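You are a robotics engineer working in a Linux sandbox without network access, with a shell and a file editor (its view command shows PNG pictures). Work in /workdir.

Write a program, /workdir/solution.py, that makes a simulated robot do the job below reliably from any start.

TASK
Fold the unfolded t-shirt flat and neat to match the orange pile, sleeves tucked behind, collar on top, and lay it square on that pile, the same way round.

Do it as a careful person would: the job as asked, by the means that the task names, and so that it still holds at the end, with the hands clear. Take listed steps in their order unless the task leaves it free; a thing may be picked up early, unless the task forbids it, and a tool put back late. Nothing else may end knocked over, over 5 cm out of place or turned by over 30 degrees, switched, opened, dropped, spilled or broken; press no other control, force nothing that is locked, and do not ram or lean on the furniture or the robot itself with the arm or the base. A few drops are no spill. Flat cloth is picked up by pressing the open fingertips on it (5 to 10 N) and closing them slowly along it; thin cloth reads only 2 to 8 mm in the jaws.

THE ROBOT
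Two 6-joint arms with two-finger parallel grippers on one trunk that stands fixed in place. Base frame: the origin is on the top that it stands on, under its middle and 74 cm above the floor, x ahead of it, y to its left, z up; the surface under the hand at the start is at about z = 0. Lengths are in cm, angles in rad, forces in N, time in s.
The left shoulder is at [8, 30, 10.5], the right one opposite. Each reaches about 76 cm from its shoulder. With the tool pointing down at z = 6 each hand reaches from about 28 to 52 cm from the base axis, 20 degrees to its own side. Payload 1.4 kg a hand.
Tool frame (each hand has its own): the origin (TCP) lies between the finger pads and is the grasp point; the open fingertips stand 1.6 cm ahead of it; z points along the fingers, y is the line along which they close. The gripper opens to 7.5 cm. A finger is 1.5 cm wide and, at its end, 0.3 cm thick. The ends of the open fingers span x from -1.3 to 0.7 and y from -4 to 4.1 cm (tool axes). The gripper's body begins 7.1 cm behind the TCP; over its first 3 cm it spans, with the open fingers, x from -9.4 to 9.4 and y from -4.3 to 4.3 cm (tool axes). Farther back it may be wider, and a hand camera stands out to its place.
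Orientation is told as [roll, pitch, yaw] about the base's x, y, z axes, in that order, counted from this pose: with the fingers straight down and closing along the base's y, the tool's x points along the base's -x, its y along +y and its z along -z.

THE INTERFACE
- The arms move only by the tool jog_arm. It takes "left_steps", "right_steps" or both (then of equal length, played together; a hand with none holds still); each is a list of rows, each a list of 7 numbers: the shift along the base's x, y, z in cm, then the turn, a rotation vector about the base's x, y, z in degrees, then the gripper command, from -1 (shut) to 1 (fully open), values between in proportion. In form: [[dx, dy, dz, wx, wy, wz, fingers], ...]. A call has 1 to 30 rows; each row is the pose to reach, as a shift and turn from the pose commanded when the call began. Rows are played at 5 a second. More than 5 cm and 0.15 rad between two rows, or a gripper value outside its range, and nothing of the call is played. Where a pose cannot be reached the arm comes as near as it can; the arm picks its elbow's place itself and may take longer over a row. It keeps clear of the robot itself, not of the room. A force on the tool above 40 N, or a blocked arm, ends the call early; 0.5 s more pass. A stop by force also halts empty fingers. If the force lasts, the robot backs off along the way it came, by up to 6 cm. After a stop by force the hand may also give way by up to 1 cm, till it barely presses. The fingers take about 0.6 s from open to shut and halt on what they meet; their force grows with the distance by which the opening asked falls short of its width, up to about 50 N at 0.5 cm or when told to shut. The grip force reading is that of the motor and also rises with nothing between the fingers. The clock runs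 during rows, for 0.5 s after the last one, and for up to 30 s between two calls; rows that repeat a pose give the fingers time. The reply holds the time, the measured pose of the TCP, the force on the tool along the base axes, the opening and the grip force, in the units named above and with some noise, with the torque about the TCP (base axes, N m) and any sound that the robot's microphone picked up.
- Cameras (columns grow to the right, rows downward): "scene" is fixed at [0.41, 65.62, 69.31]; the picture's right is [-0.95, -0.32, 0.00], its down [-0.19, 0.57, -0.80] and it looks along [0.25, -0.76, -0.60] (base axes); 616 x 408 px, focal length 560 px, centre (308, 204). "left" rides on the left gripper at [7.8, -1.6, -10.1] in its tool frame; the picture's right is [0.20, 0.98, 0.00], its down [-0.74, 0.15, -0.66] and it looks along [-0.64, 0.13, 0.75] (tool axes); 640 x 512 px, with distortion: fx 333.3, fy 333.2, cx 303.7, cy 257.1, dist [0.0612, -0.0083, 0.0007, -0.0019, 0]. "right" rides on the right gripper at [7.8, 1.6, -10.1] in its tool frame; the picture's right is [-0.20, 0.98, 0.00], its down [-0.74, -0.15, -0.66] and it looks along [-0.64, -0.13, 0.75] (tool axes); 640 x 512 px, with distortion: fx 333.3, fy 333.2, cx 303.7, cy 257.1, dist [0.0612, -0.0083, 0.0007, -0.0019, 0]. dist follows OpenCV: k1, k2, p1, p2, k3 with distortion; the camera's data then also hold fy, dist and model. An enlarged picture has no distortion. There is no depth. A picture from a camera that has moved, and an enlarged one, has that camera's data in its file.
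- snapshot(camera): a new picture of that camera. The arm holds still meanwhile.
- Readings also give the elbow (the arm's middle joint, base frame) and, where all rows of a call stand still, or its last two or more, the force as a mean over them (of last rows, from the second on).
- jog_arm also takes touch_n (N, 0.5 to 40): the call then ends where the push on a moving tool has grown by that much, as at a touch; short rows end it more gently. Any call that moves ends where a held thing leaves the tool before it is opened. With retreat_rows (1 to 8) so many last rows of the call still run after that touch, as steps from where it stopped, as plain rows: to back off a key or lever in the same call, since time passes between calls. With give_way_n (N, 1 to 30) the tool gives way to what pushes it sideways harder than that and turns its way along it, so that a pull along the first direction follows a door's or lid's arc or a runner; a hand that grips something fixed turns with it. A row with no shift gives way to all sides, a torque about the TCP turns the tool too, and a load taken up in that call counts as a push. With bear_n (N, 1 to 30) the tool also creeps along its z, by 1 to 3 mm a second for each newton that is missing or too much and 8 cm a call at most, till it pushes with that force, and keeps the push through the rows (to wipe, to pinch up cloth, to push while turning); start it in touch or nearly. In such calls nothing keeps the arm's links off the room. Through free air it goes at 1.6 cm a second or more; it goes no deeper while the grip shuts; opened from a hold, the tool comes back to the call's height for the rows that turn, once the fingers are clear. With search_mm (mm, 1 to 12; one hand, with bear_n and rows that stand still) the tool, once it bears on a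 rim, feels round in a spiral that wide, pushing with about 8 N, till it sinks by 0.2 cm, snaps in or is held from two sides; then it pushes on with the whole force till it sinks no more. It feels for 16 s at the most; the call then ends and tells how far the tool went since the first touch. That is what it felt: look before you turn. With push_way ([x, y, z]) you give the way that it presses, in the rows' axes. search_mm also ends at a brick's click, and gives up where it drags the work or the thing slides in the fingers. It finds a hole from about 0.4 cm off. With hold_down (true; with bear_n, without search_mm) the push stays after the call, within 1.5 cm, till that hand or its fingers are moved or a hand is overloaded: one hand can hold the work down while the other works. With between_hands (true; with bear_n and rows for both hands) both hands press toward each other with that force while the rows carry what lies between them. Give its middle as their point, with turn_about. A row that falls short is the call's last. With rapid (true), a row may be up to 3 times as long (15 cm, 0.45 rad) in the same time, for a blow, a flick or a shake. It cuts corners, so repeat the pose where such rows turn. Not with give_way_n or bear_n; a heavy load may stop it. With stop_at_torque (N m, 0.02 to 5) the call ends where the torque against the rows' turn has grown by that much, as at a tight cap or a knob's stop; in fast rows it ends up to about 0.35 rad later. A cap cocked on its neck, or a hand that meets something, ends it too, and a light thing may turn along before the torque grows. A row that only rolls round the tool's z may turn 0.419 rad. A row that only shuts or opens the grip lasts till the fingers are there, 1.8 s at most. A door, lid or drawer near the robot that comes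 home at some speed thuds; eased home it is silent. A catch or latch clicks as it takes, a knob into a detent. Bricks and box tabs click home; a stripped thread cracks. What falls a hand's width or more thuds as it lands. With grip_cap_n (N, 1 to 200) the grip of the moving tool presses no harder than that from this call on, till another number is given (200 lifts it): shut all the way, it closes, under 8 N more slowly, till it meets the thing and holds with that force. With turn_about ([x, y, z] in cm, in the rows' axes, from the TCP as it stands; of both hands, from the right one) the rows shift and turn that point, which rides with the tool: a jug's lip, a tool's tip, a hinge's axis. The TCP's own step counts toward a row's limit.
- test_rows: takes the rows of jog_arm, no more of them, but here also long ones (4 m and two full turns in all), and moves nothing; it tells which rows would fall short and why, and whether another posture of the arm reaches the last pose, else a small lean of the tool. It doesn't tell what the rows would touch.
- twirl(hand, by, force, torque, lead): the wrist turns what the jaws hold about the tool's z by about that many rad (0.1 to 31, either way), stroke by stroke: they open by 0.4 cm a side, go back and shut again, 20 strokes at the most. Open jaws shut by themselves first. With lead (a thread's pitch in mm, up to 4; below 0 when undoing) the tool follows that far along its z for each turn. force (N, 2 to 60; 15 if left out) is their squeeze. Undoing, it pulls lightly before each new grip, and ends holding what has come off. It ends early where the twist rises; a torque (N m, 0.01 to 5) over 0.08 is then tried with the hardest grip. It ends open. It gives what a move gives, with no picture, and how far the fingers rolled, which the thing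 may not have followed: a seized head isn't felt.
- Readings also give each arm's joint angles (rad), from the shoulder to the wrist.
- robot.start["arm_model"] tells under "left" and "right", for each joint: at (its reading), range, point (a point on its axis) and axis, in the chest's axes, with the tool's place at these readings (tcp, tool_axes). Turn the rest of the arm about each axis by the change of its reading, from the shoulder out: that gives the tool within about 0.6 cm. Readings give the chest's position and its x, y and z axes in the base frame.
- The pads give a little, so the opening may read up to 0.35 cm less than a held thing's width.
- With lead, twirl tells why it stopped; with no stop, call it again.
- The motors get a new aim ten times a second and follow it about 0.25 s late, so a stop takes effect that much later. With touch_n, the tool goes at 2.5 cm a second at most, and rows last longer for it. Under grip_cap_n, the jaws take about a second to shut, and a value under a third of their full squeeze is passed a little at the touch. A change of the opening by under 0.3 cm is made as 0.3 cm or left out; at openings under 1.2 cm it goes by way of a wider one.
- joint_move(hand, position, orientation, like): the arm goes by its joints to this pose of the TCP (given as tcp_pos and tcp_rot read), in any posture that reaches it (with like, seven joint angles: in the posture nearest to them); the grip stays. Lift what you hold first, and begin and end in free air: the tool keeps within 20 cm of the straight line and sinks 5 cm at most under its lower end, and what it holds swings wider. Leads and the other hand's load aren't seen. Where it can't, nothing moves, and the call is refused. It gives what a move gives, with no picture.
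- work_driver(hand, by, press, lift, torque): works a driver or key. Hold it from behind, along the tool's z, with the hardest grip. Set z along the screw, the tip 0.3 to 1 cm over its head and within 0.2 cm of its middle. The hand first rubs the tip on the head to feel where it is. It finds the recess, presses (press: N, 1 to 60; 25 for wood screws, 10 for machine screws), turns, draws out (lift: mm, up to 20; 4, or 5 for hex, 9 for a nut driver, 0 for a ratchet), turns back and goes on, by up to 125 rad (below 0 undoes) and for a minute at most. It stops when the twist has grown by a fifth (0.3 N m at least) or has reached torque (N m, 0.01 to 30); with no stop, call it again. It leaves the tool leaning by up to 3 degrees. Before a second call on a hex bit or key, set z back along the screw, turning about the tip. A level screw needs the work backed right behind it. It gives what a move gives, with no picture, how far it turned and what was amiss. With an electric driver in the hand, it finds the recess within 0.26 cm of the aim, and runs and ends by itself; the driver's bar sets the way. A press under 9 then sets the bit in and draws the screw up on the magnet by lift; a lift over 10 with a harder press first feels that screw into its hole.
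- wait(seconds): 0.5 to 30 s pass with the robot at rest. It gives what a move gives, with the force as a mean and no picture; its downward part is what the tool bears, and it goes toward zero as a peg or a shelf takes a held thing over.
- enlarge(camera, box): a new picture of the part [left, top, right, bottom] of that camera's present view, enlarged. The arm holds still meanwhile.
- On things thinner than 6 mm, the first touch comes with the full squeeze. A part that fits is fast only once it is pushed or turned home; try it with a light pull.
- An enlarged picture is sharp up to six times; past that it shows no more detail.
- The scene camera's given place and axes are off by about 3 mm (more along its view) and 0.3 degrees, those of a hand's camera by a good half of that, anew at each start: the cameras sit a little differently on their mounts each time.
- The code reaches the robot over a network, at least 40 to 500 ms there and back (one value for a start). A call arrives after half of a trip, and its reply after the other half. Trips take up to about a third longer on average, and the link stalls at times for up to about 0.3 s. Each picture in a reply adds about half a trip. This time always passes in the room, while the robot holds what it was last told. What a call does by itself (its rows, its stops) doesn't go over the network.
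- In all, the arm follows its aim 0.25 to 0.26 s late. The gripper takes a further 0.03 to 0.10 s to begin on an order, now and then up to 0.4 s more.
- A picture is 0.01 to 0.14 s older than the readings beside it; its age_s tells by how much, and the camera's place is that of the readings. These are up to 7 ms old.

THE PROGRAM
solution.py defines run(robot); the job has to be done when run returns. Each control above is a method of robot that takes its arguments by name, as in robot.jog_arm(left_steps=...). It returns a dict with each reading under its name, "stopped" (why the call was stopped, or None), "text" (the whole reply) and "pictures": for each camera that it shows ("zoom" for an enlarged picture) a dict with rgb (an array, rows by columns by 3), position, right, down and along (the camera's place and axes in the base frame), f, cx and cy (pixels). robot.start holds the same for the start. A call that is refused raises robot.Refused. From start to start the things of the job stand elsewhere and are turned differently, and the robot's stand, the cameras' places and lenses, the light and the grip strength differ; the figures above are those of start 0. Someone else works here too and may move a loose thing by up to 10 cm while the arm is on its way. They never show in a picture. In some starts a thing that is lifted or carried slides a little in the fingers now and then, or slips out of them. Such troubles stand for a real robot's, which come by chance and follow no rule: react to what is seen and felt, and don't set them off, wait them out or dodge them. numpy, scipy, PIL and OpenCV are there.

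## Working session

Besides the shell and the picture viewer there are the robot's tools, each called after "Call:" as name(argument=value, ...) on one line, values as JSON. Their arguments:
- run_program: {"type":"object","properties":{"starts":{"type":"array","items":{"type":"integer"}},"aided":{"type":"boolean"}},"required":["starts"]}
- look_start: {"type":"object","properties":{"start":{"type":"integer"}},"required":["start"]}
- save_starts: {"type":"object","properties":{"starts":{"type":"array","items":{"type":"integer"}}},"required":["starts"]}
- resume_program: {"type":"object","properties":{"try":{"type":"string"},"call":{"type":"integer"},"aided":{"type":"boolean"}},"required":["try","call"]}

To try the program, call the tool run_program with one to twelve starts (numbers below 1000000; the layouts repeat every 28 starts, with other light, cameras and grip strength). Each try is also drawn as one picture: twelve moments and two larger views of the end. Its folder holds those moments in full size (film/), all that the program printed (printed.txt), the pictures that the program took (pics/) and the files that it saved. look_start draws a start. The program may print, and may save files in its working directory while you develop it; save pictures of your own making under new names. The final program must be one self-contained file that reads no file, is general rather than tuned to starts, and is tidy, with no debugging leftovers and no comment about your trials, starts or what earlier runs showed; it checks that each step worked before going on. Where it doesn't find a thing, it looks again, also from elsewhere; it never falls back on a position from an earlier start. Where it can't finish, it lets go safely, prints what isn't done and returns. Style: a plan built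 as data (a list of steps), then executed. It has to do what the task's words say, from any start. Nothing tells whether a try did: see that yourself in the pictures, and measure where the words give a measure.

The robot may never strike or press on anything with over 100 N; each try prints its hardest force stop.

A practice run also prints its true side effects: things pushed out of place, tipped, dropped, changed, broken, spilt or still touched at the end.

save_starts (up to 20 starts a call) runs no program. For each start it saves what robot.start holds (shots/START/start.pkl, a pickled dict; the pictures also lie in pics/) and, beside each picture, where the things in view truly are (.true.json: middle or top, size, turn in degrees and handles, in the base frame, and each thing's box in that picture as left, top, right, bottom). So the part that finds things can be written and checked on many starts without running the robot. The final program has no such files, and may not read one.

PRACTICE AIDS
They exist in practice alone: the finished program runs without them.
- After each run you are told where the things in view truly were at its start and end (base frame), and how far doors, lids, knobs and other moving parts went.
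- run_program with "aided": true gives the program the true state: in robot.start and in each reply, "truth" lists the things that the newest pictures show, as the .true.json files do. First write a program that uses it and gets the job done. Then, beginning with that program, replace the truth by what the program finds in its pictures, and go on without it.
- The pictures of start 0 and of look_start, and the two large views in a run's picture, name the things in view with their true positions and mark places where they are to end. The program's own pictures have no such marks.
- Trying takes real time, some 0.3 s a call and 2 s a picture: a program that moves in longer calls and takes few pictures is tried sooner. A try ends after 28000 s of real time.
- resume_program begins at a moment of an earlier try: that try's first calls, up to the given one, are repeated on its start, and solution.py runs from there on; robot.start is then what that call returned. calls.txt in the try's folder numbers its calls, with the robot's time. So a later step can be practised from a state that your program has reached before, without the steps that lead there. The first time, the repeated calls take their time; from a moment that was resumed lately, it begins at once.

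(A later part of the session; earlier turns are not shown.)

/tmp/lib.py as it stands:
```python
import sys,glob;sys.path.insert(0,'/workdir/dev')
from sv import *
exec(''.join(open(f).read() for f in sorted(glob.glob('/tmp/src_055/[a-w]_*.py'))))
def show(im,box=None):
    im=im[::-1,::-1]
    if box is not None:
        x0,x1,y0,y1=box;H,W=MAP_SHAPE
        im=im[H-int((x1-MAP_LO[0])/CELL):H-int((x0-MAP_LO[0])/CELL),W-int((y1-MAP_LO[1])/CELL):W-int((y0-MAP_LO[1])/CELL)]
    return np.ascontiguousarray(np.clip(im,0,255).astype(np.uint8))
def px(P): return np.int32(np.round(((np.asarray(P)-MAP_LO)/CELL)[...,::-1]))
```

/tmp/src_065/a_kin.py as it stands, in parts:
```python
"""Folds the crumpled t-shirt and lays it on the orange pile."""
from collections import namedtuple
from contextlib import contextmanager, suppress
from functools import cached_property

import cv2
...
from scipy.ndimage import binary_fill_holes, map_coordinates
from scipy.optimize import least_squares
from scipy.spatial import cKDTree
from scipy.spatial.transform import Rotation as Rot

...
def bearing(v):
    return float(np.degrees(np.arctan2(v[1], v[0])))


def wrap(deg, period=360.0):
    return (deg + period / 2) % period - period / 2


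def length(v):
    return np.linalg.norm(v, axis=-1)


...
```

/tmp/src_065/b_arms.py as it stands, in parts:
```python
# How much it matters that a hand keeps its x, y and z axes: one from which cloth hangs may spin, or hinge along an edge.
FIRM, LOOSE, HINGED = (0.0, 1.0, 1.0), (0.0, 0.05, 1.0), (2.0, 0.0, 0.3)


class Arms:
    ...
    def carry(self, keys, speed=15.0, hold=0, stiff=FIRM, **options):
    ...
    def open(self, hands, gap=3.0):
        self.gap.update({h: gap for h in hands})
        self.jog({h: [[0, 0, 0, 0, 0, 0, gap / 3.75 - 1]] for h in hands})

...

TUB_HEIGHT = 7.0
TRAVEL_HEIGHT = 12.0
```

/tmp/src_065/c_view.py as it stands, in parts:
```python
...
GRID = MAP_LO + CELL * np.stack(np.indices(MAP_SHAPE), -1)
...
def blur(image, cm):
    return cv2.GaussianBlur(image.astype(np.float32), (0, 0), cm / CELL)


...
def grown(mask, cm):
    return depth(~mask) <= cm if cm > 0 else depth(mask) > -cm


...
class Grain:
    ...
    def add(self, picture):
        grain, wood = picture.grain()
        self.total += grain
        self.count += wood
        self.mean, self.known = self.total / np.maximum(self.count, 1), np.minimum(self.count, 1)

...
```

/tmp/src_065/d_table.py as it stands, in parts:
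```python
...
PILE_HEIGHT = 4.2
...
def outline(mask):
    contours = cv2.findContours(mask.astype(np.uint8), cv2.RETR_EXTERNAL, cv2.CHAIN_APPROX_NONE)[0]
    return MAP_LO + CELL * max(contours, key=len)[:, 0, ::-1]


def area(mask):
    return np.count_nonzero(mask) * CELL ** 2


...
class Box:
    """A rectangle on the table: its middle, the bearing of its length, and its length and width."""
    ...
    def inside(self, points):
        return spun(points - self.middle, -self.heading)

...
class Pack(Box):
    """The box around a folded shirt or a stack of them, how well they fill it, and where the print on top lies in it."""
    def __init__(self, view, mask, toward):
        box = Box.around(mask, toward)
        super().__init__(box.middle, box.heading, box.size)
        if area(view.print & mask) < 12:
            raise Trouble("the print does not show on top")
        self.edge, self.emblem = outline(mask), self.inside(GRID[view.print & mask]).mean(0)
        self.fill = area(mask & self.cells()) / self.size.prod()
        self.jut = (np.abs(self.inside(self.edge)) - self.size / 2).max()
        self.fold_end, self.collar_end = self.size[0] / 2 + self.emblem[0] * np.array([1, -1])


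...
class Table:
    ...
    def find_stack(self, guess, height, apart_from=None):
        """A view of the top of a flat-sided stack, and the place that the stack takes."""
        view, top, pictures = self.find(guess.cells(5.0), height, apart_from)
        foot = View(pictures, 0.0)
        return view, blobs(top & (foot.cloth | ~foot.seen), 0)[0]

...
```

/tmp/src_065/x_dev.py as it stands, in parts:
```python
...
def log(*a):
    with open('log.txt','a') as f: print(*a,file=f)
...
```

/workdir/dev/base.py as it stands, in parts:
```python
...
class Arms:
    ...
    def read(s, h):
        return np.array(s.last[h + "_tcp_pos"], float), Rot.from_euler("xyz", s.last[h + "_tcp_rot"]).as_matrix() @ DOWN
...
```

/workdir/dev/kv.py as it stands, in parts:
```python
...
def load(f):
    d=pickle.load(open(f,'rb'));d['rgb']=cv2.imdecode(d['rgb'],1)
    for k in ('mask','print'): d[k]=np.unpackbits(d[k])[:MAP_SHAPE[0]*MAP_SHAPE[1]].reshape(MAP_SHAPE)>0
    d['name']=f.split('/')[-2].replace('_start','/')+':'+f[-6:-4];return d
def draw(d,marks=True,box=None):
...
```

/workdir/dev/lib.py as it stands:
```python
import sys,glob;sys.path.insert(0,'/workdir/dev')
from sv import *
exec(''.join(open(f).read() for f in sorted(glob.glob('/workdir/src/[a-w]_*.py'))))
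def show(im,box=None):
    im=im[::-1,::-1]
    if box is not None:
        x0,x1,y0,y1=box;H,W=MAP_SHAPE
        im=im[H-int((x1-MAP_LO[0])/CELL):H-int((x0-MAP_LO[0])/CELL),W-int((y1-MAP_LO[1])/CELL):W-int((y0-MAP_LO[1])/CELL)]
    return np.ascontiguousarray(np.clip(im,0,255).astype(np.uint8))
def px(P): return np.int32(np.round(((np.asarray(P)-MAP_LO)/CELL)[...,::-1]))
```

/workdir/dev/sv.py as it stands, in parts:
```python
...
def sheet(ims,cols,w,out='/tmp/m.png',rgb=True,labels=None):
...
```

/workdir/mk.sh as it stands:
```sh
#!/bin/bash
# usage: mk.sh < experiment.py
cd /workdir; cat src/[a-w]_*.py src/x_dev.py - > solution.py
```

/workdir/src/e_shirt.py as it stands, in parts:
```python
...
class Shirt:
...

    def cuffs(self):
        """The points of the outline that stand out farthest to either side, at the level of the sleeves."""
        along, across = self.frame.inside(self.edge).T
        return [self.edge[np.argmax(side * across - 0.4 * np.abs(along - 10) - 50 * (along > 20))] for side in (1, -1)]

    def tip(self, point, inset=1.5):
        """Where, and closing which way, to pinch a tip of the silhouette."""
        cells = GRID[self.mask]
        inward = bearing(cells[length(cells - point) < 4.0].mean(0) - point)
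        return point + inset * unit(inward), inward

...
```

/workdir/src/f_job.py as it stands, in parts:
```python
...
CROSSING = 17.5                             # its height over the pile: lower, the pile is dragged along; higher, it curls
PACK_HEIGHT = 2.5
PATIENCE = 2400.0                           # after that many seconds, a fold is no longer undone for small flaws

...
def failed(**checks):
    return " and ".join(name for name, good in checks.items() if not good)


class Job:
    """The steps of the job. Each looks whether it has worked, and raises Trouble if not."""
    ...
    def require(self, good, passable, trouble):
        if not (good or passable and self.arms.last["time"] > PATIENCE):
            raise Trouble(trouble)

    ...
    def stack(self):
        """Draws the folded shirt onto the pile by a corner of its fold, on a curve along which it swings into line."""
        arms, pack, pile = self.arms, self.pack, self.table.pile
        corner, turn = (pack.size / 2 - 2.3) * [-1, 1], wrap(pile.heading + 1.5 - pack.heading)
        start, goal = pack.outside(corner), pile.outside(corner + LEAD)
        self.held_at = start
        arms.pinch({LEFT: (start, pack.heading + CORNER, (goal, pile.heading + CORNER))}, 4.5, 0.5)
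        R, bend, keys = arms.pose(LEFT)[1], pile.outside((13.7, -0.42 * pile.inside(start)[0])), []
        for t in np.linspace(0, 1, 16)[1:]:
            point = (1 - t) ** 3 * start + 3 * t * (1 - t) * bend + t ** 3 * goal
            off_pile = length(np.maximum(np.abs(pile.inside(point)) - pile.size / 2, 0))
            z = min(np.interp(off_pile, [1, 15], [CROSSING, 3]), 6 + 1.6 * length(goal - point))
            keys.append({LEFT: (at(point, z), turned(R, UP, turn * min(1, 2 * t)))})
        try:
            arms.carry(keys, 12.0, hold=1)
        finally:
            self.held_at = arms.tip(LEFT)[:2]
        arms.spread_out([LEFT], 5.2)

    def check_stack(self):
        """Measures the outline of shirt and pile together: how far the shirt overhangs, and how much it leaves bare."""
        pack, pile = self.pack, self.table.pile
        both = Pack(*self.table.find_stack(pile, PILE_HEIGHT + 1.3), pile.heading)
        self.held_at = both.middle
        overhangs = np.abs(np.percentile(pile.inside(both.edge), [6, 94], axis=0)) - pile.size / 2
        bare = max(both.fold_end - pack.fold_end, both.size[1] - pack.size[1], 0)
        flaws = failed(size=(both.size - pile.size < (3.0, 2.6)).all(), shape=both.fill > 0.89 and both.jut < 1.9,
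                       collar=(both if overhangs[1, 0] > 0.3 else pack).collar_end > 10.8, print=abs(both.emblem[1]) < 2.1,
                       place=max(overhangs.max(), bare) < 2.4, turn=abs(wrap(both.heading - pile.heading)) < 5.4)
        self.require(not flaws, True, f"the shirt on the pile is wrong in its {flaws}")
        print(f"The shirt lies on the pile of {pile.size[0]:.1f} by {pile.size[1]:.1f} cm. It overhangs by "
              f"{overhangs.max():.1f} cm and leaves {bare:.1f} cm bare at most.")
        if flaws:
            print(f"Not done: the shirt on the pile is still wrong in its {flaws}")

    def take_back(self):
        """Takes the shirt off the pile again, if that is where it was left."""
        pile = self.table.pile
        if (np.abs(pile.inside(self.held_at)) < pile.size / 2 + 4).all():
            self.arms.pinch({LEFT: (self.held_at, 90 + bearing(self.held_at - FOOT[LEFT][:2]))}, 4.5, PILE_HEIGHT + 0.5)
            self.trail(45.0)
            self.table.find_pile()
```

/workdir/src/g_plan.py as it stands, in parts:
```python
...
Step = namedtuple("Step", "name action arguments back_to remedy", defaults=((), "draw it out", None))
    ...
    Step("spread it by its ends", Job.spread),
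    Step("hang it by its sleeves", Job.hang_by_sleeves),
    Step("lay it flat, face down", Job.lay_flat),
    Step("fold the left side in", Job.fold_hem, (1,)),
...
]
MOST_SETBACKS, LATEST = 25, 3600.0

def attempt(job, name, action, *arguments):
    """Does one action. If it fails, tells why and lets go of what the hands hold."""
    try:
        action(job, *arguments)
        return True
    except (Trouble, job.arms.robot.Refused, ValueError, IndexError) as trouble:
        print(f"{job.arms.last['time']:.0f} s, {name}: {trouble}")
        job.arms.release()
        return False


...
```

View /tmp/m.png

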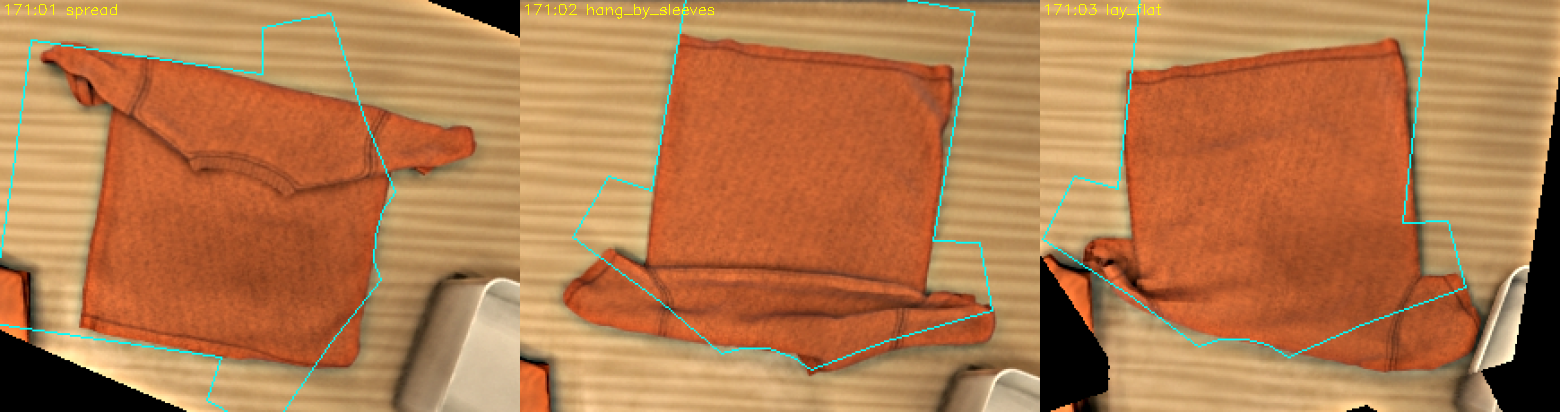

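```bash
cd /workdir && cp -r src /tmp/src_069 && python - <<'E'
s=open('/tmp/src_059/f_job.py').read()
s=s.replace("PACK_HEIGHT = 2.5\n","CROSSING = 15.0                             # its height over the pile: lower, the pile is dragged along; higher, it curls\nPACK_HEIGHT = 2.5\n")
s=s.replace("np.linspace(0, 1, 12)[1:]:\n            point","np.linspace(0, 1, 16)[1:]:\n            point")
s=s.replace("z = min(np.interp(off_pile, [1, 11], [10, 3]), 6 + 0.45 * length(goal - point))","z = min(np.interp(off_pile, [1, 15], [CROSSING, 3]), 6 + 1.6 * length(goal - point))")
s=s.replace("arms.carry(keys, 9.0, hold=1)","arms.carry(keys, 12.0, hold=1)")
open('src/f_job.py','w').write(s)
s=open('src/g_plan.py').read()
s=s.replace('    Step("hang it by its sleeves", Job.hang_by_sleeves),\n','')
open('src/g_plan.py','w').write(s)
s=open('src/e_shirt.py').read()
a=s.index("    def cuffs(self):");b=s.index("    def tip(self")
open('src/e_shirt.py','w').write(s[:a]+s[b:])
E
for f in a_kin b_arms c_view d_table e_shirt f_job g_plan; do diff /tmp/src_059/$f.py src/$f.py; done; cat dev/kv.py; cat /tmp/c7.py; ls runs | sed 's/_start.*//' | sort -u | tail -30 | tr '\n' ' '; grep -l "check_stack" runs/*/log.txt | tr '\n' ' '
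```

```text
12a13
> CROSSING = 15.0                             # its height over the pile: lower, the pile is dragged along; higher, it curls
293c294
<         for t in np.linspace(0, 1, 12)[1:]:
---
>         for t in np.linspace(0, 1, 16)[1:]:
296c297
<             z = min(np.interp(off_pile, [1, 11], [10, 3]), 6 + 0.45 * length(goal - point))
---
>             z = min(np.interp(off_pile, [1, 15], [CROSSING, 3]), 6 + 1.6 * length(goal - point))
299c300
<             arms.carry(keys, 9.0, hold=1)
---
>             arms.carry(keys, 12.0, hold=1)
# sheet of kept views: kv.py run [cols] [width] [filter]
import sys;sys.path.insert(0,'/workdir/dev')
from lib import *
def load(f):
    d=pickle.load(open(f,'rb'));d['rgb']=cv2.imdecode(d['rgb'],1)
    for k in ('mask','print'): d[k]=np.unpackbits(d[k])[:MAP_SHAPE[0]*MAP_SHAPE[1]].reshape(MAP_SHAPE)>0
    d['name']=f.split('/')[-2].replace('_start','/')+':'+f[-6:-4];return d
def draw(d,marks=True,box=None):
    im=d['rgb'].copy();t=d['truth'].get('orange t-shirt')
    if marks and t:
        for k,c in enumerate(t['own_corners']): cv2.circle(im,tuple(px(c[:2])),4,[(0,0,255),(0,200,255),(0,160,0),(150,255,0)][k],-1)
        cv2.circle(im,tuple(px(t['neck'][:2])),4,(255,255,255),-1)
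    for P,c in d.get('lines',[]): cv2.polylines(im,[px(P)],False,c)
    if box is None:
        m=(GRID[d['mask']].min(0)+GRID[d['mask']].max(0))/2;x=np.clip(m[0],19,47);box=(x-26.5,x+26.5,m[1]-31,m[1]+31)
    return show(im,box)
if __name__=='__main__':
    F=sorted(f for r in sys.argv[1].split(',') for f in glob.glob(f'/workdir/runs/{r}*/view*.pkl'));D=[load(f) for f in F]
    if len(sys.argv)>4: D=[d for d in D if any(k in d['tag'] for k in sys.argv[4].split(','))]
    sheet([draw(d) for d in D],int(sys.argv[2]),int(sys.argv[3]),labels=[d['name'][4:]+' '+d['tag'] for d in D])
import sys,glob,re;sys.path.insert(0,'/workdir/dev')
from kv import *
class V:pass
def pk(d,toward):
    v=V();v.print=d['print'];return Pack(v,d['mask'],toward)
for R in sys.argv[1:]:
  for r in sorted(glob.glob(f'/workdir/runs/{R}_start*')):
    pack=None
    for f in sorted(glob.glob(r+'/view*.pkl')):
        d=load(f)
        if d['tag']=='check_pack':
            P=d['lines'][0][0];pack=pk(d,bearing(P[0]-P[3]))
        if d['tag'] in('square_up','check_stack') and pack:
            P=d['lines'][0][0];pile=Box(P[:4].mean(0),bearing(P[0]-P[3]),(length(P[0]-P[3]),length(P[0]-P[1])))
            j=Job.__new__(Job);j.pack=pack;j.table=V();j.table.pile=pile;v=V();v.print=d['print'];j.table.find_stack=lambda *a:(v,d['mask']);j.arms=V();j.arms.last={'time':0}
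            b=pk(d,pile.heading);print(d['name'],f'jut {pack.jut:.1f} {b.jut:.1f} collar {pack.collar_end:.1f} {b.collar_end:.1f}',end=' ')
            try: j.check_stack()
            except Trouble as t: print('REJECT',t)
            pack=None
040 041 042 043 044 045 046 047 048 049 050 051 052 053 054 055 056 057 058 059 060 061 062 063 064 065 066 067 068 069 runs/056_start102/log.txt runs/056_start103/log.txt runs/056_start87/log.txt runs/056_start90/log.txt runs/056_start93/log.txt runs/056_start96/log.txt runs/056_start98/log.txt runs/056_start99/log.txt runs/057_start112/log.txt runs/057_start114/log.txt runs/057_start119/log.txt runs/057_start133/log.txt runs/057_start134/log.txt runs/057_start137/log.txt runs/057_start138/log.txt runs/057_start139/log.txt runs/058_start140/log.txt runs/058_start141/log.txt runs/058_start142/log.txt runs/058_start143/log.txt runs/058_start145/log.txt runs/058_start146/log.txt runs/058_start147/log.txt runs/058_start148/log.txt runs/058_start149/log.txt runs/058_start153/log.txt runs/058_start156/log.txt runs/059_start150/log.txt runs/059_start152/log.txt runs/059_start154/log.txt runs/059_start157/log.txt runs/059_start158/log.txt runs/059_start159/log.txt runs/059_start163/log.txt runs/059_start164/log.txt runs/060_start150/log.txt runs/061_start150/log.txt runs/062_start150/log.txt runs/063_start150/log.txt runs/064_start150/log.txt runs/065_start169/log.txt runs/065_start175/log.txt runs/065_start189/log.txt runs/065_start196/log.txt 
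```

```bash
cd /workdir && cat > /tmp/c8.py <<'E'
import sys,glob,re;sys.path.insert(0,'/workdir/dev')
from kv import *
class V:pass
def pk(d,toward):
    v=V();v.print=d['print'];return Pack(v,d['mask'],toward)
def met(d,b):
    pr=d['print']&d['mask'];q=b.inside(GRID[pr]);sd=q.std(0)*3.46
    L=np.log(d['rgb'][...,0].astype(np.float32)+5);inner=grown(d['mask'],-1.5)&~grown(pr,1.0)
    w=blur(inner,1.0)+1e-6;hp=blur(L*inner,0.2)/(blur(inner,0.2)+1e-6)-blur(L*inner,1.0)/w
    return area(pr),sd,hp[inner].std(),np.mean(hp[inner]<-0.06)
I=[];N=[]
for R in sys.argv[1:]:
  for r in sorted(glob.glob(f'/workdir/runs/{R}_start*')):
    pack=None
    for f in sorted(glob.glob(r+'/view*.pkl')):
        d=load(f)
        if d['tag']=='check_pack':
            P=d['lines'][0][0]
            try: pack=pk(d,bearing(P[0]-P[3]));mp=met(d,pack)
            except Trouble: pack=None
        if d['tag'] in('check_stack',) and pack:
            P=d['lines'][0][0];pile=Box(P[:4].mean(0),bearing(P[0]-P[3]),(length(P[0]-P[3]),length(P[0]-P[1])))
            j=Job.__new__(Job);j.pack=pack;j.table=V();j.table.pile=pile;v=V();v.print=d['print'];j.table.find_stack=lambda *a:(v,d['mask']);j.arms=V();j.arms.last={'time':0}
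            try: b=pk(d,pile.heading)
            except Trouble: continue
            mb=met(d,b)
            import io,contextlib
            with contextlib.redirect_stdout(io.StringIO()):
                try: j.check_stack();res='ok'
                except Trouble as t: res='REJ '+str(t)[37:]
            print(d['name'],f'pack {pack.size.round(1)} f{pack.fill:.2f} j{pack.jut:.1f} c{pack.collar_end:.1f} pr{mp[0]:.0f} {mp[1].round(1)} w{mp[2]*100:.1f}| {(b.size-pile.size).round(1)} f{b.fill:.2f} j{b.jut:.1f} c{b.collar_end:.1f} e{b.emblem[1]:.1f} pr{mb[0]:.0f} {mb[1].round(1)} w{mb[2]*100:.1f} {mb[3]*100:.1f}',res)
            g=d['rgb'].astype(np.float32);g=g*200/np.percentile(g[d['mask']][:,0],90);d['rgb']=np.uint8((g+.5*(g-blur(g,1.2))).clip(0,255))
            m=pile.middle;I.append(draw(d,False,(m[0]-15,m[0]+15,m[1]-14,m[1]+14)));N.append(d['name'][2:]+' '+res[:3])
            pack=None
sheet(I,7,260,labels=N)
E
echo "" | ./mk.sh; python /tmp/c8.py 058 059 065
```

```text
059/150:11 pack [19.8 18.5] f0.89 j1.3 c10.1 pr27 [8.4 6.1] w5.3| [4.1 2.4] f0.90 j0.8 c11.3 e-0.9 pr30 [9.  6.2] w3.0 4.1 REJ  size and place
059/152:20 pack [21.4 18.8] f0.90 j0.9 c11.7 pr36 [8.9 6.7] w3.1| [1.3 0.6] f0.96 j0.6 c12.4 e0.0 pr35 [8.8 6.5] w3.4 4.7 ok
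059/154:23 pack [20.6 17.8] f0.92 j0.6 c10.9 pr32 [8.3 6.7] w2.6| [0.4 0.4] f0.97 j1.0 c11.5 e0.7 pr31 [8.1 6.3] w2.7 4.0 ok
059/157:15 pack [20.4 19.5] f0.89 j1.0 c11.9 pr32 [7.2 6.6] w4.5| [2.2 1.9] f0.93 j0.4 c11.5 e-0.9 pr30 [7.7 6.4] w4.5 10.0 REJ  place
059/157:26 pack [20.9 18.7] f0.93 j0.9 c11.3 pr33 [7.7 7. ] w3.6| [-0.2  0.8] f0.94 j1.1 c11.9 e0.5 pr28 [8.5 6.4] w3.3 4.1 ok
059/158:38 pack [20.9 18.6] f0.90 j0.7 c10.9 pr33 [8.  6.7] w4.0| [2.  0.6] f0.93 j0.9 c11.4 e-1.2 pr29 [8.2 6.1] w3.4 7.3 ok
059/159:13 pack [20.6 18.2] f0.95 j0.7 c11.9 pr33 [8.8 6.6] w2.8| [0.7 2.2] f0.95 j0.8 c12.8 e0.4 pr29 [8.6 5.8] w2.8 3.6 ok
059/163:16 pack [21.3 18. ] f0.90 j1.0 c10.7 pr31 [8.7 6.3] w3.9| [ 1.7 -0.1] f0.96 j0.9 c11.3 e-0.1 pr31 [8.5 5.9] w3.4 5.7 ok
059/164:34 pack [21.1 18.1] f0.96 j1.0 c11.3 pr32 [8.7 6.7] w2.8| [3. 3.] f0.92 j0.4 c11.6 e-1.9 pr26 [5.5 5.3] w3.8 6.6 REJ  size and place
065/169:11 pack [20.8 18.1] f0.92 j0.4 c11.6 pr36 [8.3 7.1] w3.1| [0.8 0.3] f0.96 j0.8 c12.5 e0.4 pr29 [7.5 6.2] w2.8 3.0 ok
065/175:12 pack [19.6 18.6] f0.87 j0.6 c10.4 pr34 [8. 7.] w6.0| [1.1 0.2] f0.90 j0.9 c13.7 e0.9 pr27 [9.4 5.5] w4.2 7.6 ok
065/189:18 pack [19.4 18.7] f0.92 j1.0 c10.9 pr32 [8.2 6.7] w3.1| [0.9 0. ] f0.93 j1.1 c12.9 e-1.0 pr24 [7.6 5.6] w4.0 6.4 ok
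065/196:20 pack [21.6 18.3] f0.93 j0.7 c12.0 pr33 [8.5 6.7] w3.2| [1.5 6.1] f0.89 j0.5 c11.7 e2.8 pr35 [8.1 6.9] w3.6 4.8 REJ  size and print and place and turn
```

View /tmp/m.png

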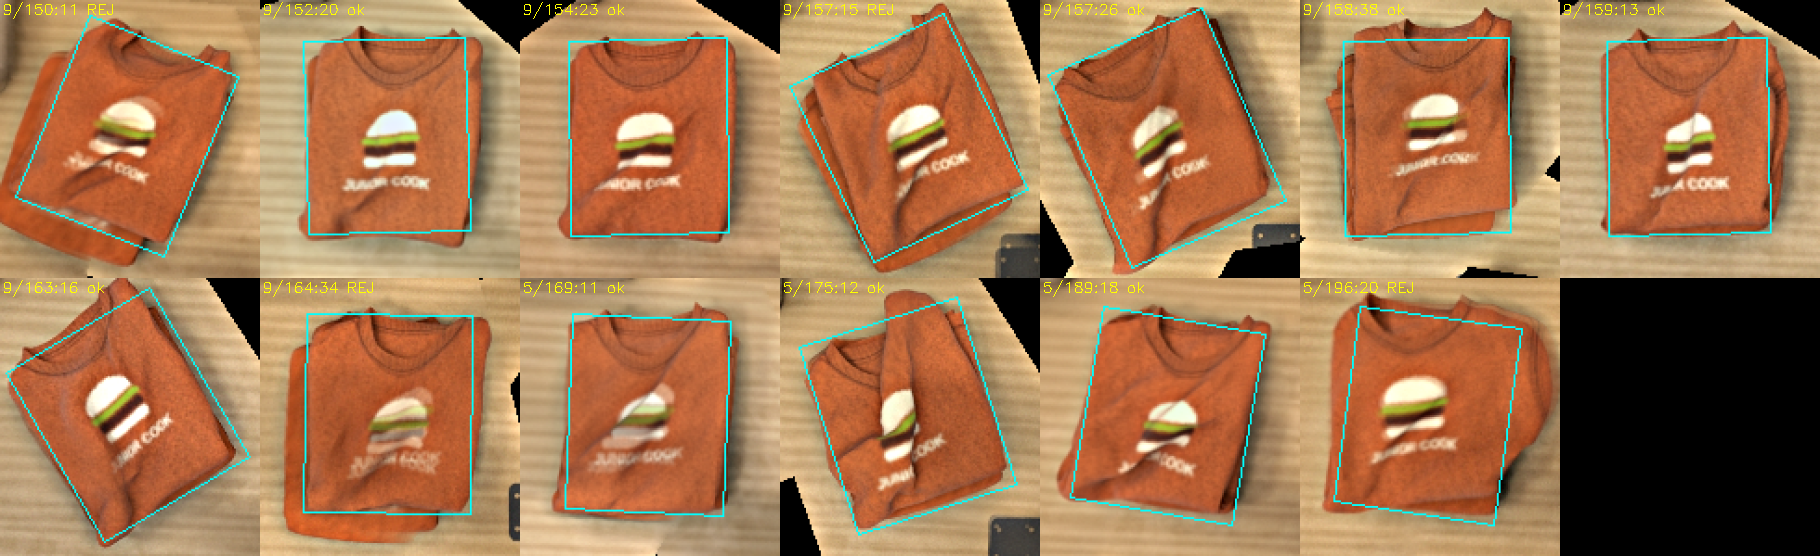

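```bash
cd /workdir && for f in runs/05[89]_*/log.txt runs/065_*/log.txt; do grep -E "WOULD|^STEP (check_strip|stack|check_stack)|^TROUBLE (check_|stack|fold_in|square)" $f | sed -E "s/STEP (check_strip|stack|check_stack).*/\1/; s/TROUBLE ([a-z_]+) Trouble\('(.*)'\) line.*/X[\2]/; s/the (folded )?shirt (on the pile )?is wrong in its//; s/   WOULD.*/WOULD/" | tr '\n' ' ' | sed "s#^#$(echo $f|cut -c6-17) #"; echo; done | grep check_strip
```

```text
058_start140 check_strip stack check_stack X[ place] 
058_start141 check_strip stack check_stack X[ place] 
058_start142 check_strip stack check_stack 
058_start143 check_strip stack check_stack X[ place] 
058_start145 check_strip stack check_stack 
058_start146 check_strip stack check_stack 
058_start147 check_strip stack check_stack X[ place] 
058_start148 check_strip stack check_stack X[ place] 
058_start149 check_strip stack check_stack 
058_start153 check_strip stack check_stack 
058_start156 check_strip stack check_stack X[ place] 
059_start150 check_strip stack check_stack X[ size and place] check_strip X[ size and print] 
059_start152 check_strip stack check_stack 
059_start154 check_strip stack check_stack 
059_start157 check_strip stack check_stack X[ place] check_strip stack check_stack 
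059_start158 check_strip stack check_stack 
059_start159 check_strip stack check_stack 
059_start160 check_strip X[ size and print] 
059_start163 check_strip stack check_stack 
059_start164 check_strip stack check_stack X[ size and place] 
059_start168 check_strip X[ size and shape and print] check_strip X[a move fell short] check_strip X[a move was stopped: stopped in row 4 (right hand): the held thing left the tool; the commanded pose is now the measured one] 
065_start169 check_strip stack check_stack 
065_start175 check_strip stack check_stack 
065_start189 check_strip stack check_stack 
065_start196 check_strip stack check_stack X[ size and print and place and turn] 
```

```bash
cd /workdir && python - <<'E'
def sub(f,a,b):
    s=open(f).read();assert s.count(a)==1,(f,a,s.count(a));open(f,'w').write(s.replace(a,b))
sub('src/a_kin.py',"from scipy.optimize import least_squares\nfrom scipy.spatial import cKDTree\n","")
sub('src/a_kin.py','"""Folds the crumpled t-shirt and lays it on the orange pile."""','''"""Folds the crumpled t-shirt and lays it on the orange pile.

The shirt is hung from its lowest point until it falls open, laid flat and face down, folded in at both sides and then
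in half, and drawn onto the pile. Lengths are in cm, and bearings in degrees.
"""''')
sub('src/b_arms.py',"\n\nTUB_HEIGHT = 7.0\nTRAVEL_HEIGHT = 12.0\n","")
sub('src/b_arms.py',"FIRM, LOOSE, HINGED = (0.0, 1.0, 1.0), (0.0, 0.05, 1.0), (2.0, 0.0, 0.3)\n","FIRM, LOOSE, HINGED = (0.0, 1.0, 1.0), (0.0, 0.05, 1.0), (2.0, 0.0, 0.3)\nTUB_HEIGHT, TRAVEL_HEIGHT = 7.0, 12.0\n")
sub('src/d_table.py',"""        self.edge, self.emblem = outline(mask), self.inside(GRID[view.print & mask]).mean(0)
""","""        printed = self.inside(GRID[view.print & mask])
        self.edge, self.emblem, self.emblem_width = outline(mask), printed.mean(0), printed[:, 1].std()
""")
sub('src/f_job.py',"CROSSING = 15.0 ","CROSSING = 13.5 ")
sub('src/f_job.py',"PATIENCE = 2400.0 ","PATIENCE = 2200.0 ")
s=open('src/f_job.py').read()
a=s.index("    def check_stack(self):");b=s.index("    def take_back(self):")
s=s[:a]+'''    def check_stack(self):
        """Measures the outline of shirt and pile together: how far the shirt overhangs, and how much it leaves bare."""
        pack, pile = self.pack, self.table.pile
        both = Pack(*self.table.find_stack(pile, PILE_HEIGHT + 1.3), pile.heading)
        self.held_at = both.middle
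        overhangs = np.abs(np.percentile(pile.inside(both.edge), [6, 94], axis=0)) - pile.size / 2
        bare = max(both.fold_end - pack.fold_end, both.size[1] - pack.size[1], 0)
        collar_end = (both if overhangs[1, 0] > 0.3 else pack).collar_end

        def flaws(slack):
            """What is wrong with it. A wrinkle shows in that it narrows the print."""
            return failed(size=(both.size - pile.size - 0.6 * slack < (3.0, 2.6)).all(),
                          shape=both.fill > 0.915 - 0.02 * slack and both.jut < 1.9,
                          smoothness=both.emblem_width > (0.85 - 0.05 * slack) * pack.emblem_width,
                          collar=collar_end > 10.8 - 0.5 * slack and abs(both.emblem[1]) < 2.1 + 0.3 * slack,
                          place=max(overhangs.max(), bare) < 2.4 + 0.4 * slack,
                          turn=abs(wrap(both.heading - pile.heading)) < 5.4 + 2 * slack)

        self.require(not flaws(0), not flaws(1), f"the shirt on the pile is wrong in its {flaws(0)}")
        print(f"The shirt lies on the pile of {pile.size[0]:.1f} by {pile.size[1]:.1f} cm. It overhangs by "
              f"{overhangs.max():.1f} cm and leaves {bare:.1f} cm bare at most.")
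        if flaws(0):
            print(f"Not done: the shirt on the pile is still a little wrong in its {flaws(0)}")

'''+s[b:]
open('src/f_job.py','w').write(s)
sub('src/g_plan.py',"MOST_SETBACKS, LATEST = 25, 3600.0","MOST_SETBACKS, LATEST = 40, 3400.0           # after that many setbacks or seconds, no step is begun again")
sub('src/g_plan.py',"ValueError, IndexError)","ValueError, IndexError, cv2.error)")
E
echo "" | ./mk.sh; python /tmp/c8.py 059 065 | awk '{print $1, $(NF-3), $(NF-2), $(NF-1), $NF}'
cat src/[a-w]_*.py > /tmp/final.py; python - <<'E'
import ast,re,collections
s=open('/tmp/final.py').read();t=ast.parse(s)
words=collections.Counter(re.findall(r'\w+',s))
names=set()
for n in ast.walk(t):
    if isinstance(n,(ast.FunctionDef,ast.ClassDef)): names.add(n.name)
    if isinstance(n,ast.Name) and isinstance(n.ctx,ast.Store): names.add(n.id)
    if isinstance(n,ast.Attribute) and isinstance(n.ctx,ast.Store): names.add(n.attr)
    if isinstance(n,ast.alias): names.add(n.asname or n.name)
    if isinstance(n,ast.arg): names.add(n.arg)
print([n for n in names if words[n]<2])
loads=collections.Counter(n.attr for n in ast.walk(t) if isinstance(n,ast.Attribute) and isinstance(n.ctx,ast.Load))
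print({n.attr for n in ast.walk(t) if isinstance(n,ast.Attribute) and isinstance(n.ctx,ast.Store) and not loads[n.attr]})
for f in ast.walk(t):
    if isinstance(f,ast.FunctionDef):
        L={n.id for n in ast.walk(f) if isinstance(n,ast.Name) and isinstance(n.ctx,ast.Load)}
        u={n.id for n in ast.walk(f) if isinstance(n,ast.Name) and isinstance(n.ctx,ast.Store)}|{a.arg for a in f.args.args}
        if u-L-{'_','self'}: print(f.name,u-L-{'_','self'})
print(len(s.splitlines()),max(map(len,s.splitlines())),sum(len(l)>120 for l in s.splitlines()))
E
git status 2>/dev/null | head -1
```

```text
059/150:11 and shape and place
059/152:20 6.5] w3.4 4.7 ok
059/154:23 6.3] w2.7 4.0 ok
059/157:15 w4.5 10.0 REJ place
059/157:26 6.4] w3.3 4.1 ok
059/158:38 6.1] w3.4 7.3 ok
059/159:13 5.8] w2.8 3.6 ok
059/163:16 5.9] w3.4 5.7 ok
059/164:34 and smoothness and place
065/169:11 6.2] w2.8 3.0 ok
065/175:12 REJ shape and smoothness
065/189:18 w4.0 6.4 REJ smoothness
065/196:20 and place and turn
['run']
{'sides', 'hem'}
1340 128 18
```

```bash
cd /workdir && cat > /tmp/seq.py <<'E'
import sys,glob,re
for R in sys.argv[1:]:
  for r in sorted(glob.glob(f'/workdir/runs/{R}_start*')):
    out=[];cur=None
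    for l in open(r+'/log.txt'):
        if l.startswith('STEP'):
            p=l.split();n=p[1]
            if n in('draw_out','spread','lay_flat','stack','take_back') or (n=='fold_hem' and '-1' not in l): out.append(f" {n[:3]}@{float(p[-1]):.0f}")
            cur=n
        elif l.startswith('   fit') and cur in('spread','lay_flat','draw_out'):
            p=l.split();out.append('.' if cur=='draw_out' else f"[{p[-1]}{'U' if p[-4]=='True' else ''}{'o' if p[-2]=='True' else ''}]")
        elif l.startswith('TROUBLE'):
            m=re.search(r"\('(.*?)'\)",l);out.append('X('+(m.group(1)[-16:] if m else l[:40])+')')
    print(r[-3:],''.join(out))
E
python /tmp/seq.py 059
```

```text
150  dra@148.. spr@197[1035o] lay@242[1358o] fol@298 sta@463X(s size and place) tak@499 dra@539.. spr@611[1072Uo]X(irt lies face up) dra@671.. spr@712[606]X(id not fall open) dra@763.. spr@802[917o] lay@851[1304o] fol@900X(s size and print) dra@1074.. spr@1122[800Uo]X(irt lies face up) dra@1178.. spr@1226[841o] lay@1266[1169o][1056]X(en and face down)
151  dra@141.. spr@194[1052][780o]X( over a shoulder) dra@295.. spr@340X(h caught nothing) dra@384.. spr@431[836o] lay@489[1157U]X(en and face down) dra@552.. spr@619[885Uo]X(irt lies face up) dra@682.. spr@728[775o]X( over a shoulder) dra@775.. spr@828[854o] lay@882[1174]X(en and face down) dra@931..X(the measured one) tak@1009 dra@1016.. spr@1050[592]X(id not fall open) dra@1108.. spr@1159[1022Uo]X(irt lies face up) dra@1206..
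152  dra@140.. spr@186[1069][806o] lay@302[1073]X(en and face down) dra@356.. spr@399[837o] lay@458[1099o]X(en and face down) dra@524.. spr@569[1096o] lay@625[1375o] fol@667 sta@831
154  dra@147.. spr@195[1032][748o]X( over a shoulder) dra@301.. spr@346[1078][677]X(id not fall open) dra@448... spr@542[815Uo]X(irt lies face up) dra@602.. spr@653[947o] lay@704[1397o] fol@754 sta@925
155  dra@141... spr@218[753]X(id not fall open) dra@265..... spr@421[607]X(id not fall open) dra@464... spr@550[1001Uo]X(irt lies face up) dra@604... spr@686[542]X(id not fall open) dra@737.. spr@781[868o] lay@832[1187Uo]X(en and face down) dra@879.. spr@933[806o] lay@985[1093]X(en and face down) dra@1039.. spr@1084[1006Uo]X(irt lies face up) dra@1122.. spr@1178[1083][770]X(id not fall open)
157  dra@140.. spr@185[1041][701]X(id not fall open) dra@281.. spr@328[1132o] lay@368[1405o] fol@415 sta@575X(ong in its place) tak@611 dra@650.. spr@690[1080o] lay@731[1342o] fol@780 sta@934
158  dra@132... spr@218[745]X(id not fall open) dra@271... spr@352X(ear on the table) dra@355.. spr@401[1000Uo]X(irt lies face up) dra@448.. spr@502[1045][656]X(id not fall open) dra@600.. spr@640[965]X(id not fall open) dra@690.... spr@822[937Uo]X(irt lies face up) dra@866.. spr@908X(ear on the table) dra@911.. spr@969[972Uo]X(irt lies face up) dra@1032.. spr@1098[863o] lay@1147[1386o] fol@1203 sta@1351
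159  dra@131.. spr@172[1054][927o] lay@276[1263o][1409o] fol@368 sta@519
160  dra@133... spr@228X(ear on the table) dra@231.. spr@272[734]X(id not fall open) dra@325.. spr@366[820]X(id not fall open) dra@416.. spr@474[1021o] lay@525[1341o] fol@573X(s size and print) dra@757.... spr@885[693Uo]X(irt lies face up) dra@938... spr@1024[773o]X( over a shoulder) dra@1070... spr@1149[818]X(id not fall open) dra@1208..
163  dra@140.. spr@191[987][836o] lay@283[952]X(en and face down) dra@336.. spr@379[1092o] lay@432[1367o] fol@475 sta@655
164  dra@149.. spr@194[863o] lay@248[1061]X(en and face down) dra@303.... spr@423[871]X(id not fall open) dra@476.... spr@618[1080][775o]X( over a shoulder) dra@706.. spr@750[686o]X( over a shoulder) dra@793.. spr@827[851o] lay@868[1181o][1120]X(en and face down) dra@969.. spr@1016[1021o] lay@1067[1384o] fol@1104 sta@1278X(s size and place)
168  dra@150.. spr@203[1056o] lay@272[1345o] fol@337X( shape and print) dra@537... spr@636[810U]X(id not fall open) dra@697.. spr@747[972o] lay@795[1289o][1386o] fol@896X( move fell short) dra@1080.. spr@1126[930]X(id not fall open) dra@1183.. spr@1241[1023][885o] lay@1362[1391o] fol@1429X(the measured one)
```

```bash
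cd /workdir && python - <<'E'
import glob,re,os,time
import numpy as np
for R in ('057','058','059','065'):
    rs=sorted(glob.glob(f'runs/{R}_start*'));print(R,len(rs),'starts')
    B={}
    for r in rs:
        seen=set();T=0
        for l in open(r+'/log.txt'):
            m=re.match(r't=([\d.]+) real (\d+)/([\d.]+)',l)
            if m and m.group(1) not in seen:
                seen.add(m.group(1));t,a,b=map(float,m.groups());k=int(t//200);B.setdefault(k,[0,0,set()]);B[k][0]+=a;B[k][1]+=b;B[k][2].add(r);T=t
        F=[os.path.getmtime(f) for f in glob.glob(r+'/**',recursive=True)]
        print('  ',r[-3:],int(T),time.strftime('%H:%M',time.gmtime(min(F))),time.strftime('%H:%M',time.gmtime(max(F))),end=';')
    print();print('  ',[(k*200,len(v[2]),round(v[0]/v[1],1)) for k,v in sorted(B.items())])
E
```

```text
057 12 starts
   112 809 00:00 00:07;   114 894 00:00 00:10;   117 763 00:00 00:05;   119 619 00:00 23:58;   122 943 00:00 00:10;   125 772 00:00 00:08;   129 778 00:00 00:04;   133 943 00:00 00:12;   134 673 00:00 00:00;   137 791 00:00 00:08;   138 950 00:00 00:12;   139 545 00:00 23:50;
   [(0, 12, 2.6), (200, 12, 3.5), (400, 12, 3.3), (600, 11, 3.2), (800, 5, 2.4)]
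058 12 starts
   140 778 00:00 01:09;   141 773 00:00 01:07;   142 853 00:00 01:10;   143 1006 00:00 01:16;   144 780 00:00 01:06;   145 495 00:00 00:51;   146 839 00:00 01:09;   147 768 00:00 01:04;   148 857 00:00 01:12;   149 990 00:00 01:16;   153 514 00:00 00:52;   156 832 00:00 01:09;
   [(0, 12, 2.4), (200, 12, 3.2), (400, 12, 2.8), (600, 10, 2.9), (800, 6, 2.9), (1000, 1, 0.5)]
059 12 starts
   150 1372 00:00 02:47;   151 1252 00:00 02:39;   152 859 00:00 02:20;   154 951 00:00 02:25;   155 1272 00:00 02:40;   157 972 00:00 02:25;   158 1391 00:00 02:45;   159 546 00:00 02:03;   160 1262 00:00 02:41;   163 687 00:00 02:11;   164 1316 00:00 02:43;   168 1613 00:00 02:44;
   [(0, 12, 2.3), (200, 12, 3.5), (400, 12, 3.7), (600, 11, 3.0), (800, 10, 2.9), (1000, 7, 2.4), (1200, 7, 2.3), (1400, 1, 1.8), (1600, 1, 1.8)]
065 12 starts
   169 463 00:00 04:10;   170 688 00:00 04:29;   171 551 00:00 04:20;   173 506 00:00 04:16;   175 590 00:00 04:21;   176 500 00:00 04:14;   181 622 00:00 04:26;   184 580 00:00 04:24;   187 498 00:00 04:17;   189 714 00:00 04:30;   193 489 00:00 04:19;   196 774 00:00 04:33;
   [(0, 12, 3.0), (200, 12, 6.3), (400, 12, 6.2), (600, 4, 2.8)]
```

```bash
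cd /workdir && awk 'length>120{print FILENAME":"FNR": "$0}' src/[a-w]_*.py
```

```text
src/a_kin.py:129:         """Joint readings that put the finger tips at `tip` for rows of wrist angles, and by how much they fall short."""
src/a_kin.py:141:         short = np.maximum(0, np.hypot(r, z) + 0.6 - LINKS[0] - LINKS[1]) + np.maximum(0, np.abs(offset[:, 1]) + 1 - far)
src/b_arms.py:3: # How much it matters that a hand keeps its x, y and z axes: one from which cloth hangs may spin, or hinge along an edge.
src/b_arms.py:210:         """Postures in which both hands pinch their (place, closing bearing) at once, leaning apart if they are close."""
src/b_arms.py:216:                 costs[h], faults[h], q[h] = self.grasp_plan(h, at(spots[h][0], 1.2), *spots[h][1:], others=others, point=point)
src/d_table.py:72:     """The box around a folded shirt or a stack of them, how well they fill it, and where the print on top lies in it."""
src/e_shirt.py:31:     """The shirt's silhouette, and the place where the pattern of the flat shirt fits it best, if told `near` a frame."""
src/e_shirt.py:63:         on, within = (sample(self.inset, poses[:, None, None, :2] + p @ turn) for p in (part[0], part[0] + 1.5 * part[1]))
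src/f_job.py:7: CUFF, SKIRT = 15.0, 37.0                    # how far below the collar the sleeves and the sides are taken to fold them in
src/f_job.py:10: SHEAR = 1.0                                 # how far the lower half stays behind when the folded shirt is drawn leftward
src/f_job.py:13: CROSSING = 13.5                             # its height over the pile: lower, the pile is dragged along; higher, it curls
src/f_job.py:60:             arms.hover({LEFT: arms.grasp_plan(LEFT, at(middle, z), 90 + bearing(middle - FOOT[LEFT][:2]))[2]}, 6.5, 10.0)
src/f_job.py:71:                                 [([RIGHT], (3, 0), 56), ([LEFT], (-3, 0), 58), ([LEFT], (53, 0), 56)], range(75, 106, 5))
src/f_job.py:75:         up = [at(here, lift), at(foot + midway * max(1, 32 / length(midway)), (lift + DIAGONAL) / 2), at(start, DIAGONAL + 1)]
src/f_job.py:126:             return {h: (at(middle + SIDE[h] * across, z), turned(R, UP, done * turn)) for h, (_, R) in zip(HANDS, poses)}
src/f_job.py:131:         down = [key(start + t * (frame.middle - start), drop + 2 - (drop - 0.5) * t ** 1.2) for t in (0.25, 0.5, 0.75, 1)]
src/f_job.py:198:         start, end = frame.outside([(level, side * (held - INSET)), (level + ahead, side * (2 * edge - travel - held + INSET))])
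src/f_job.py:282:         flaws = failed(size=(larger > (-2.2, -1.2)).all() and larger.max() < 2.3, shape=pack.fill > 0.86 and pack.jut < 2.0,
```

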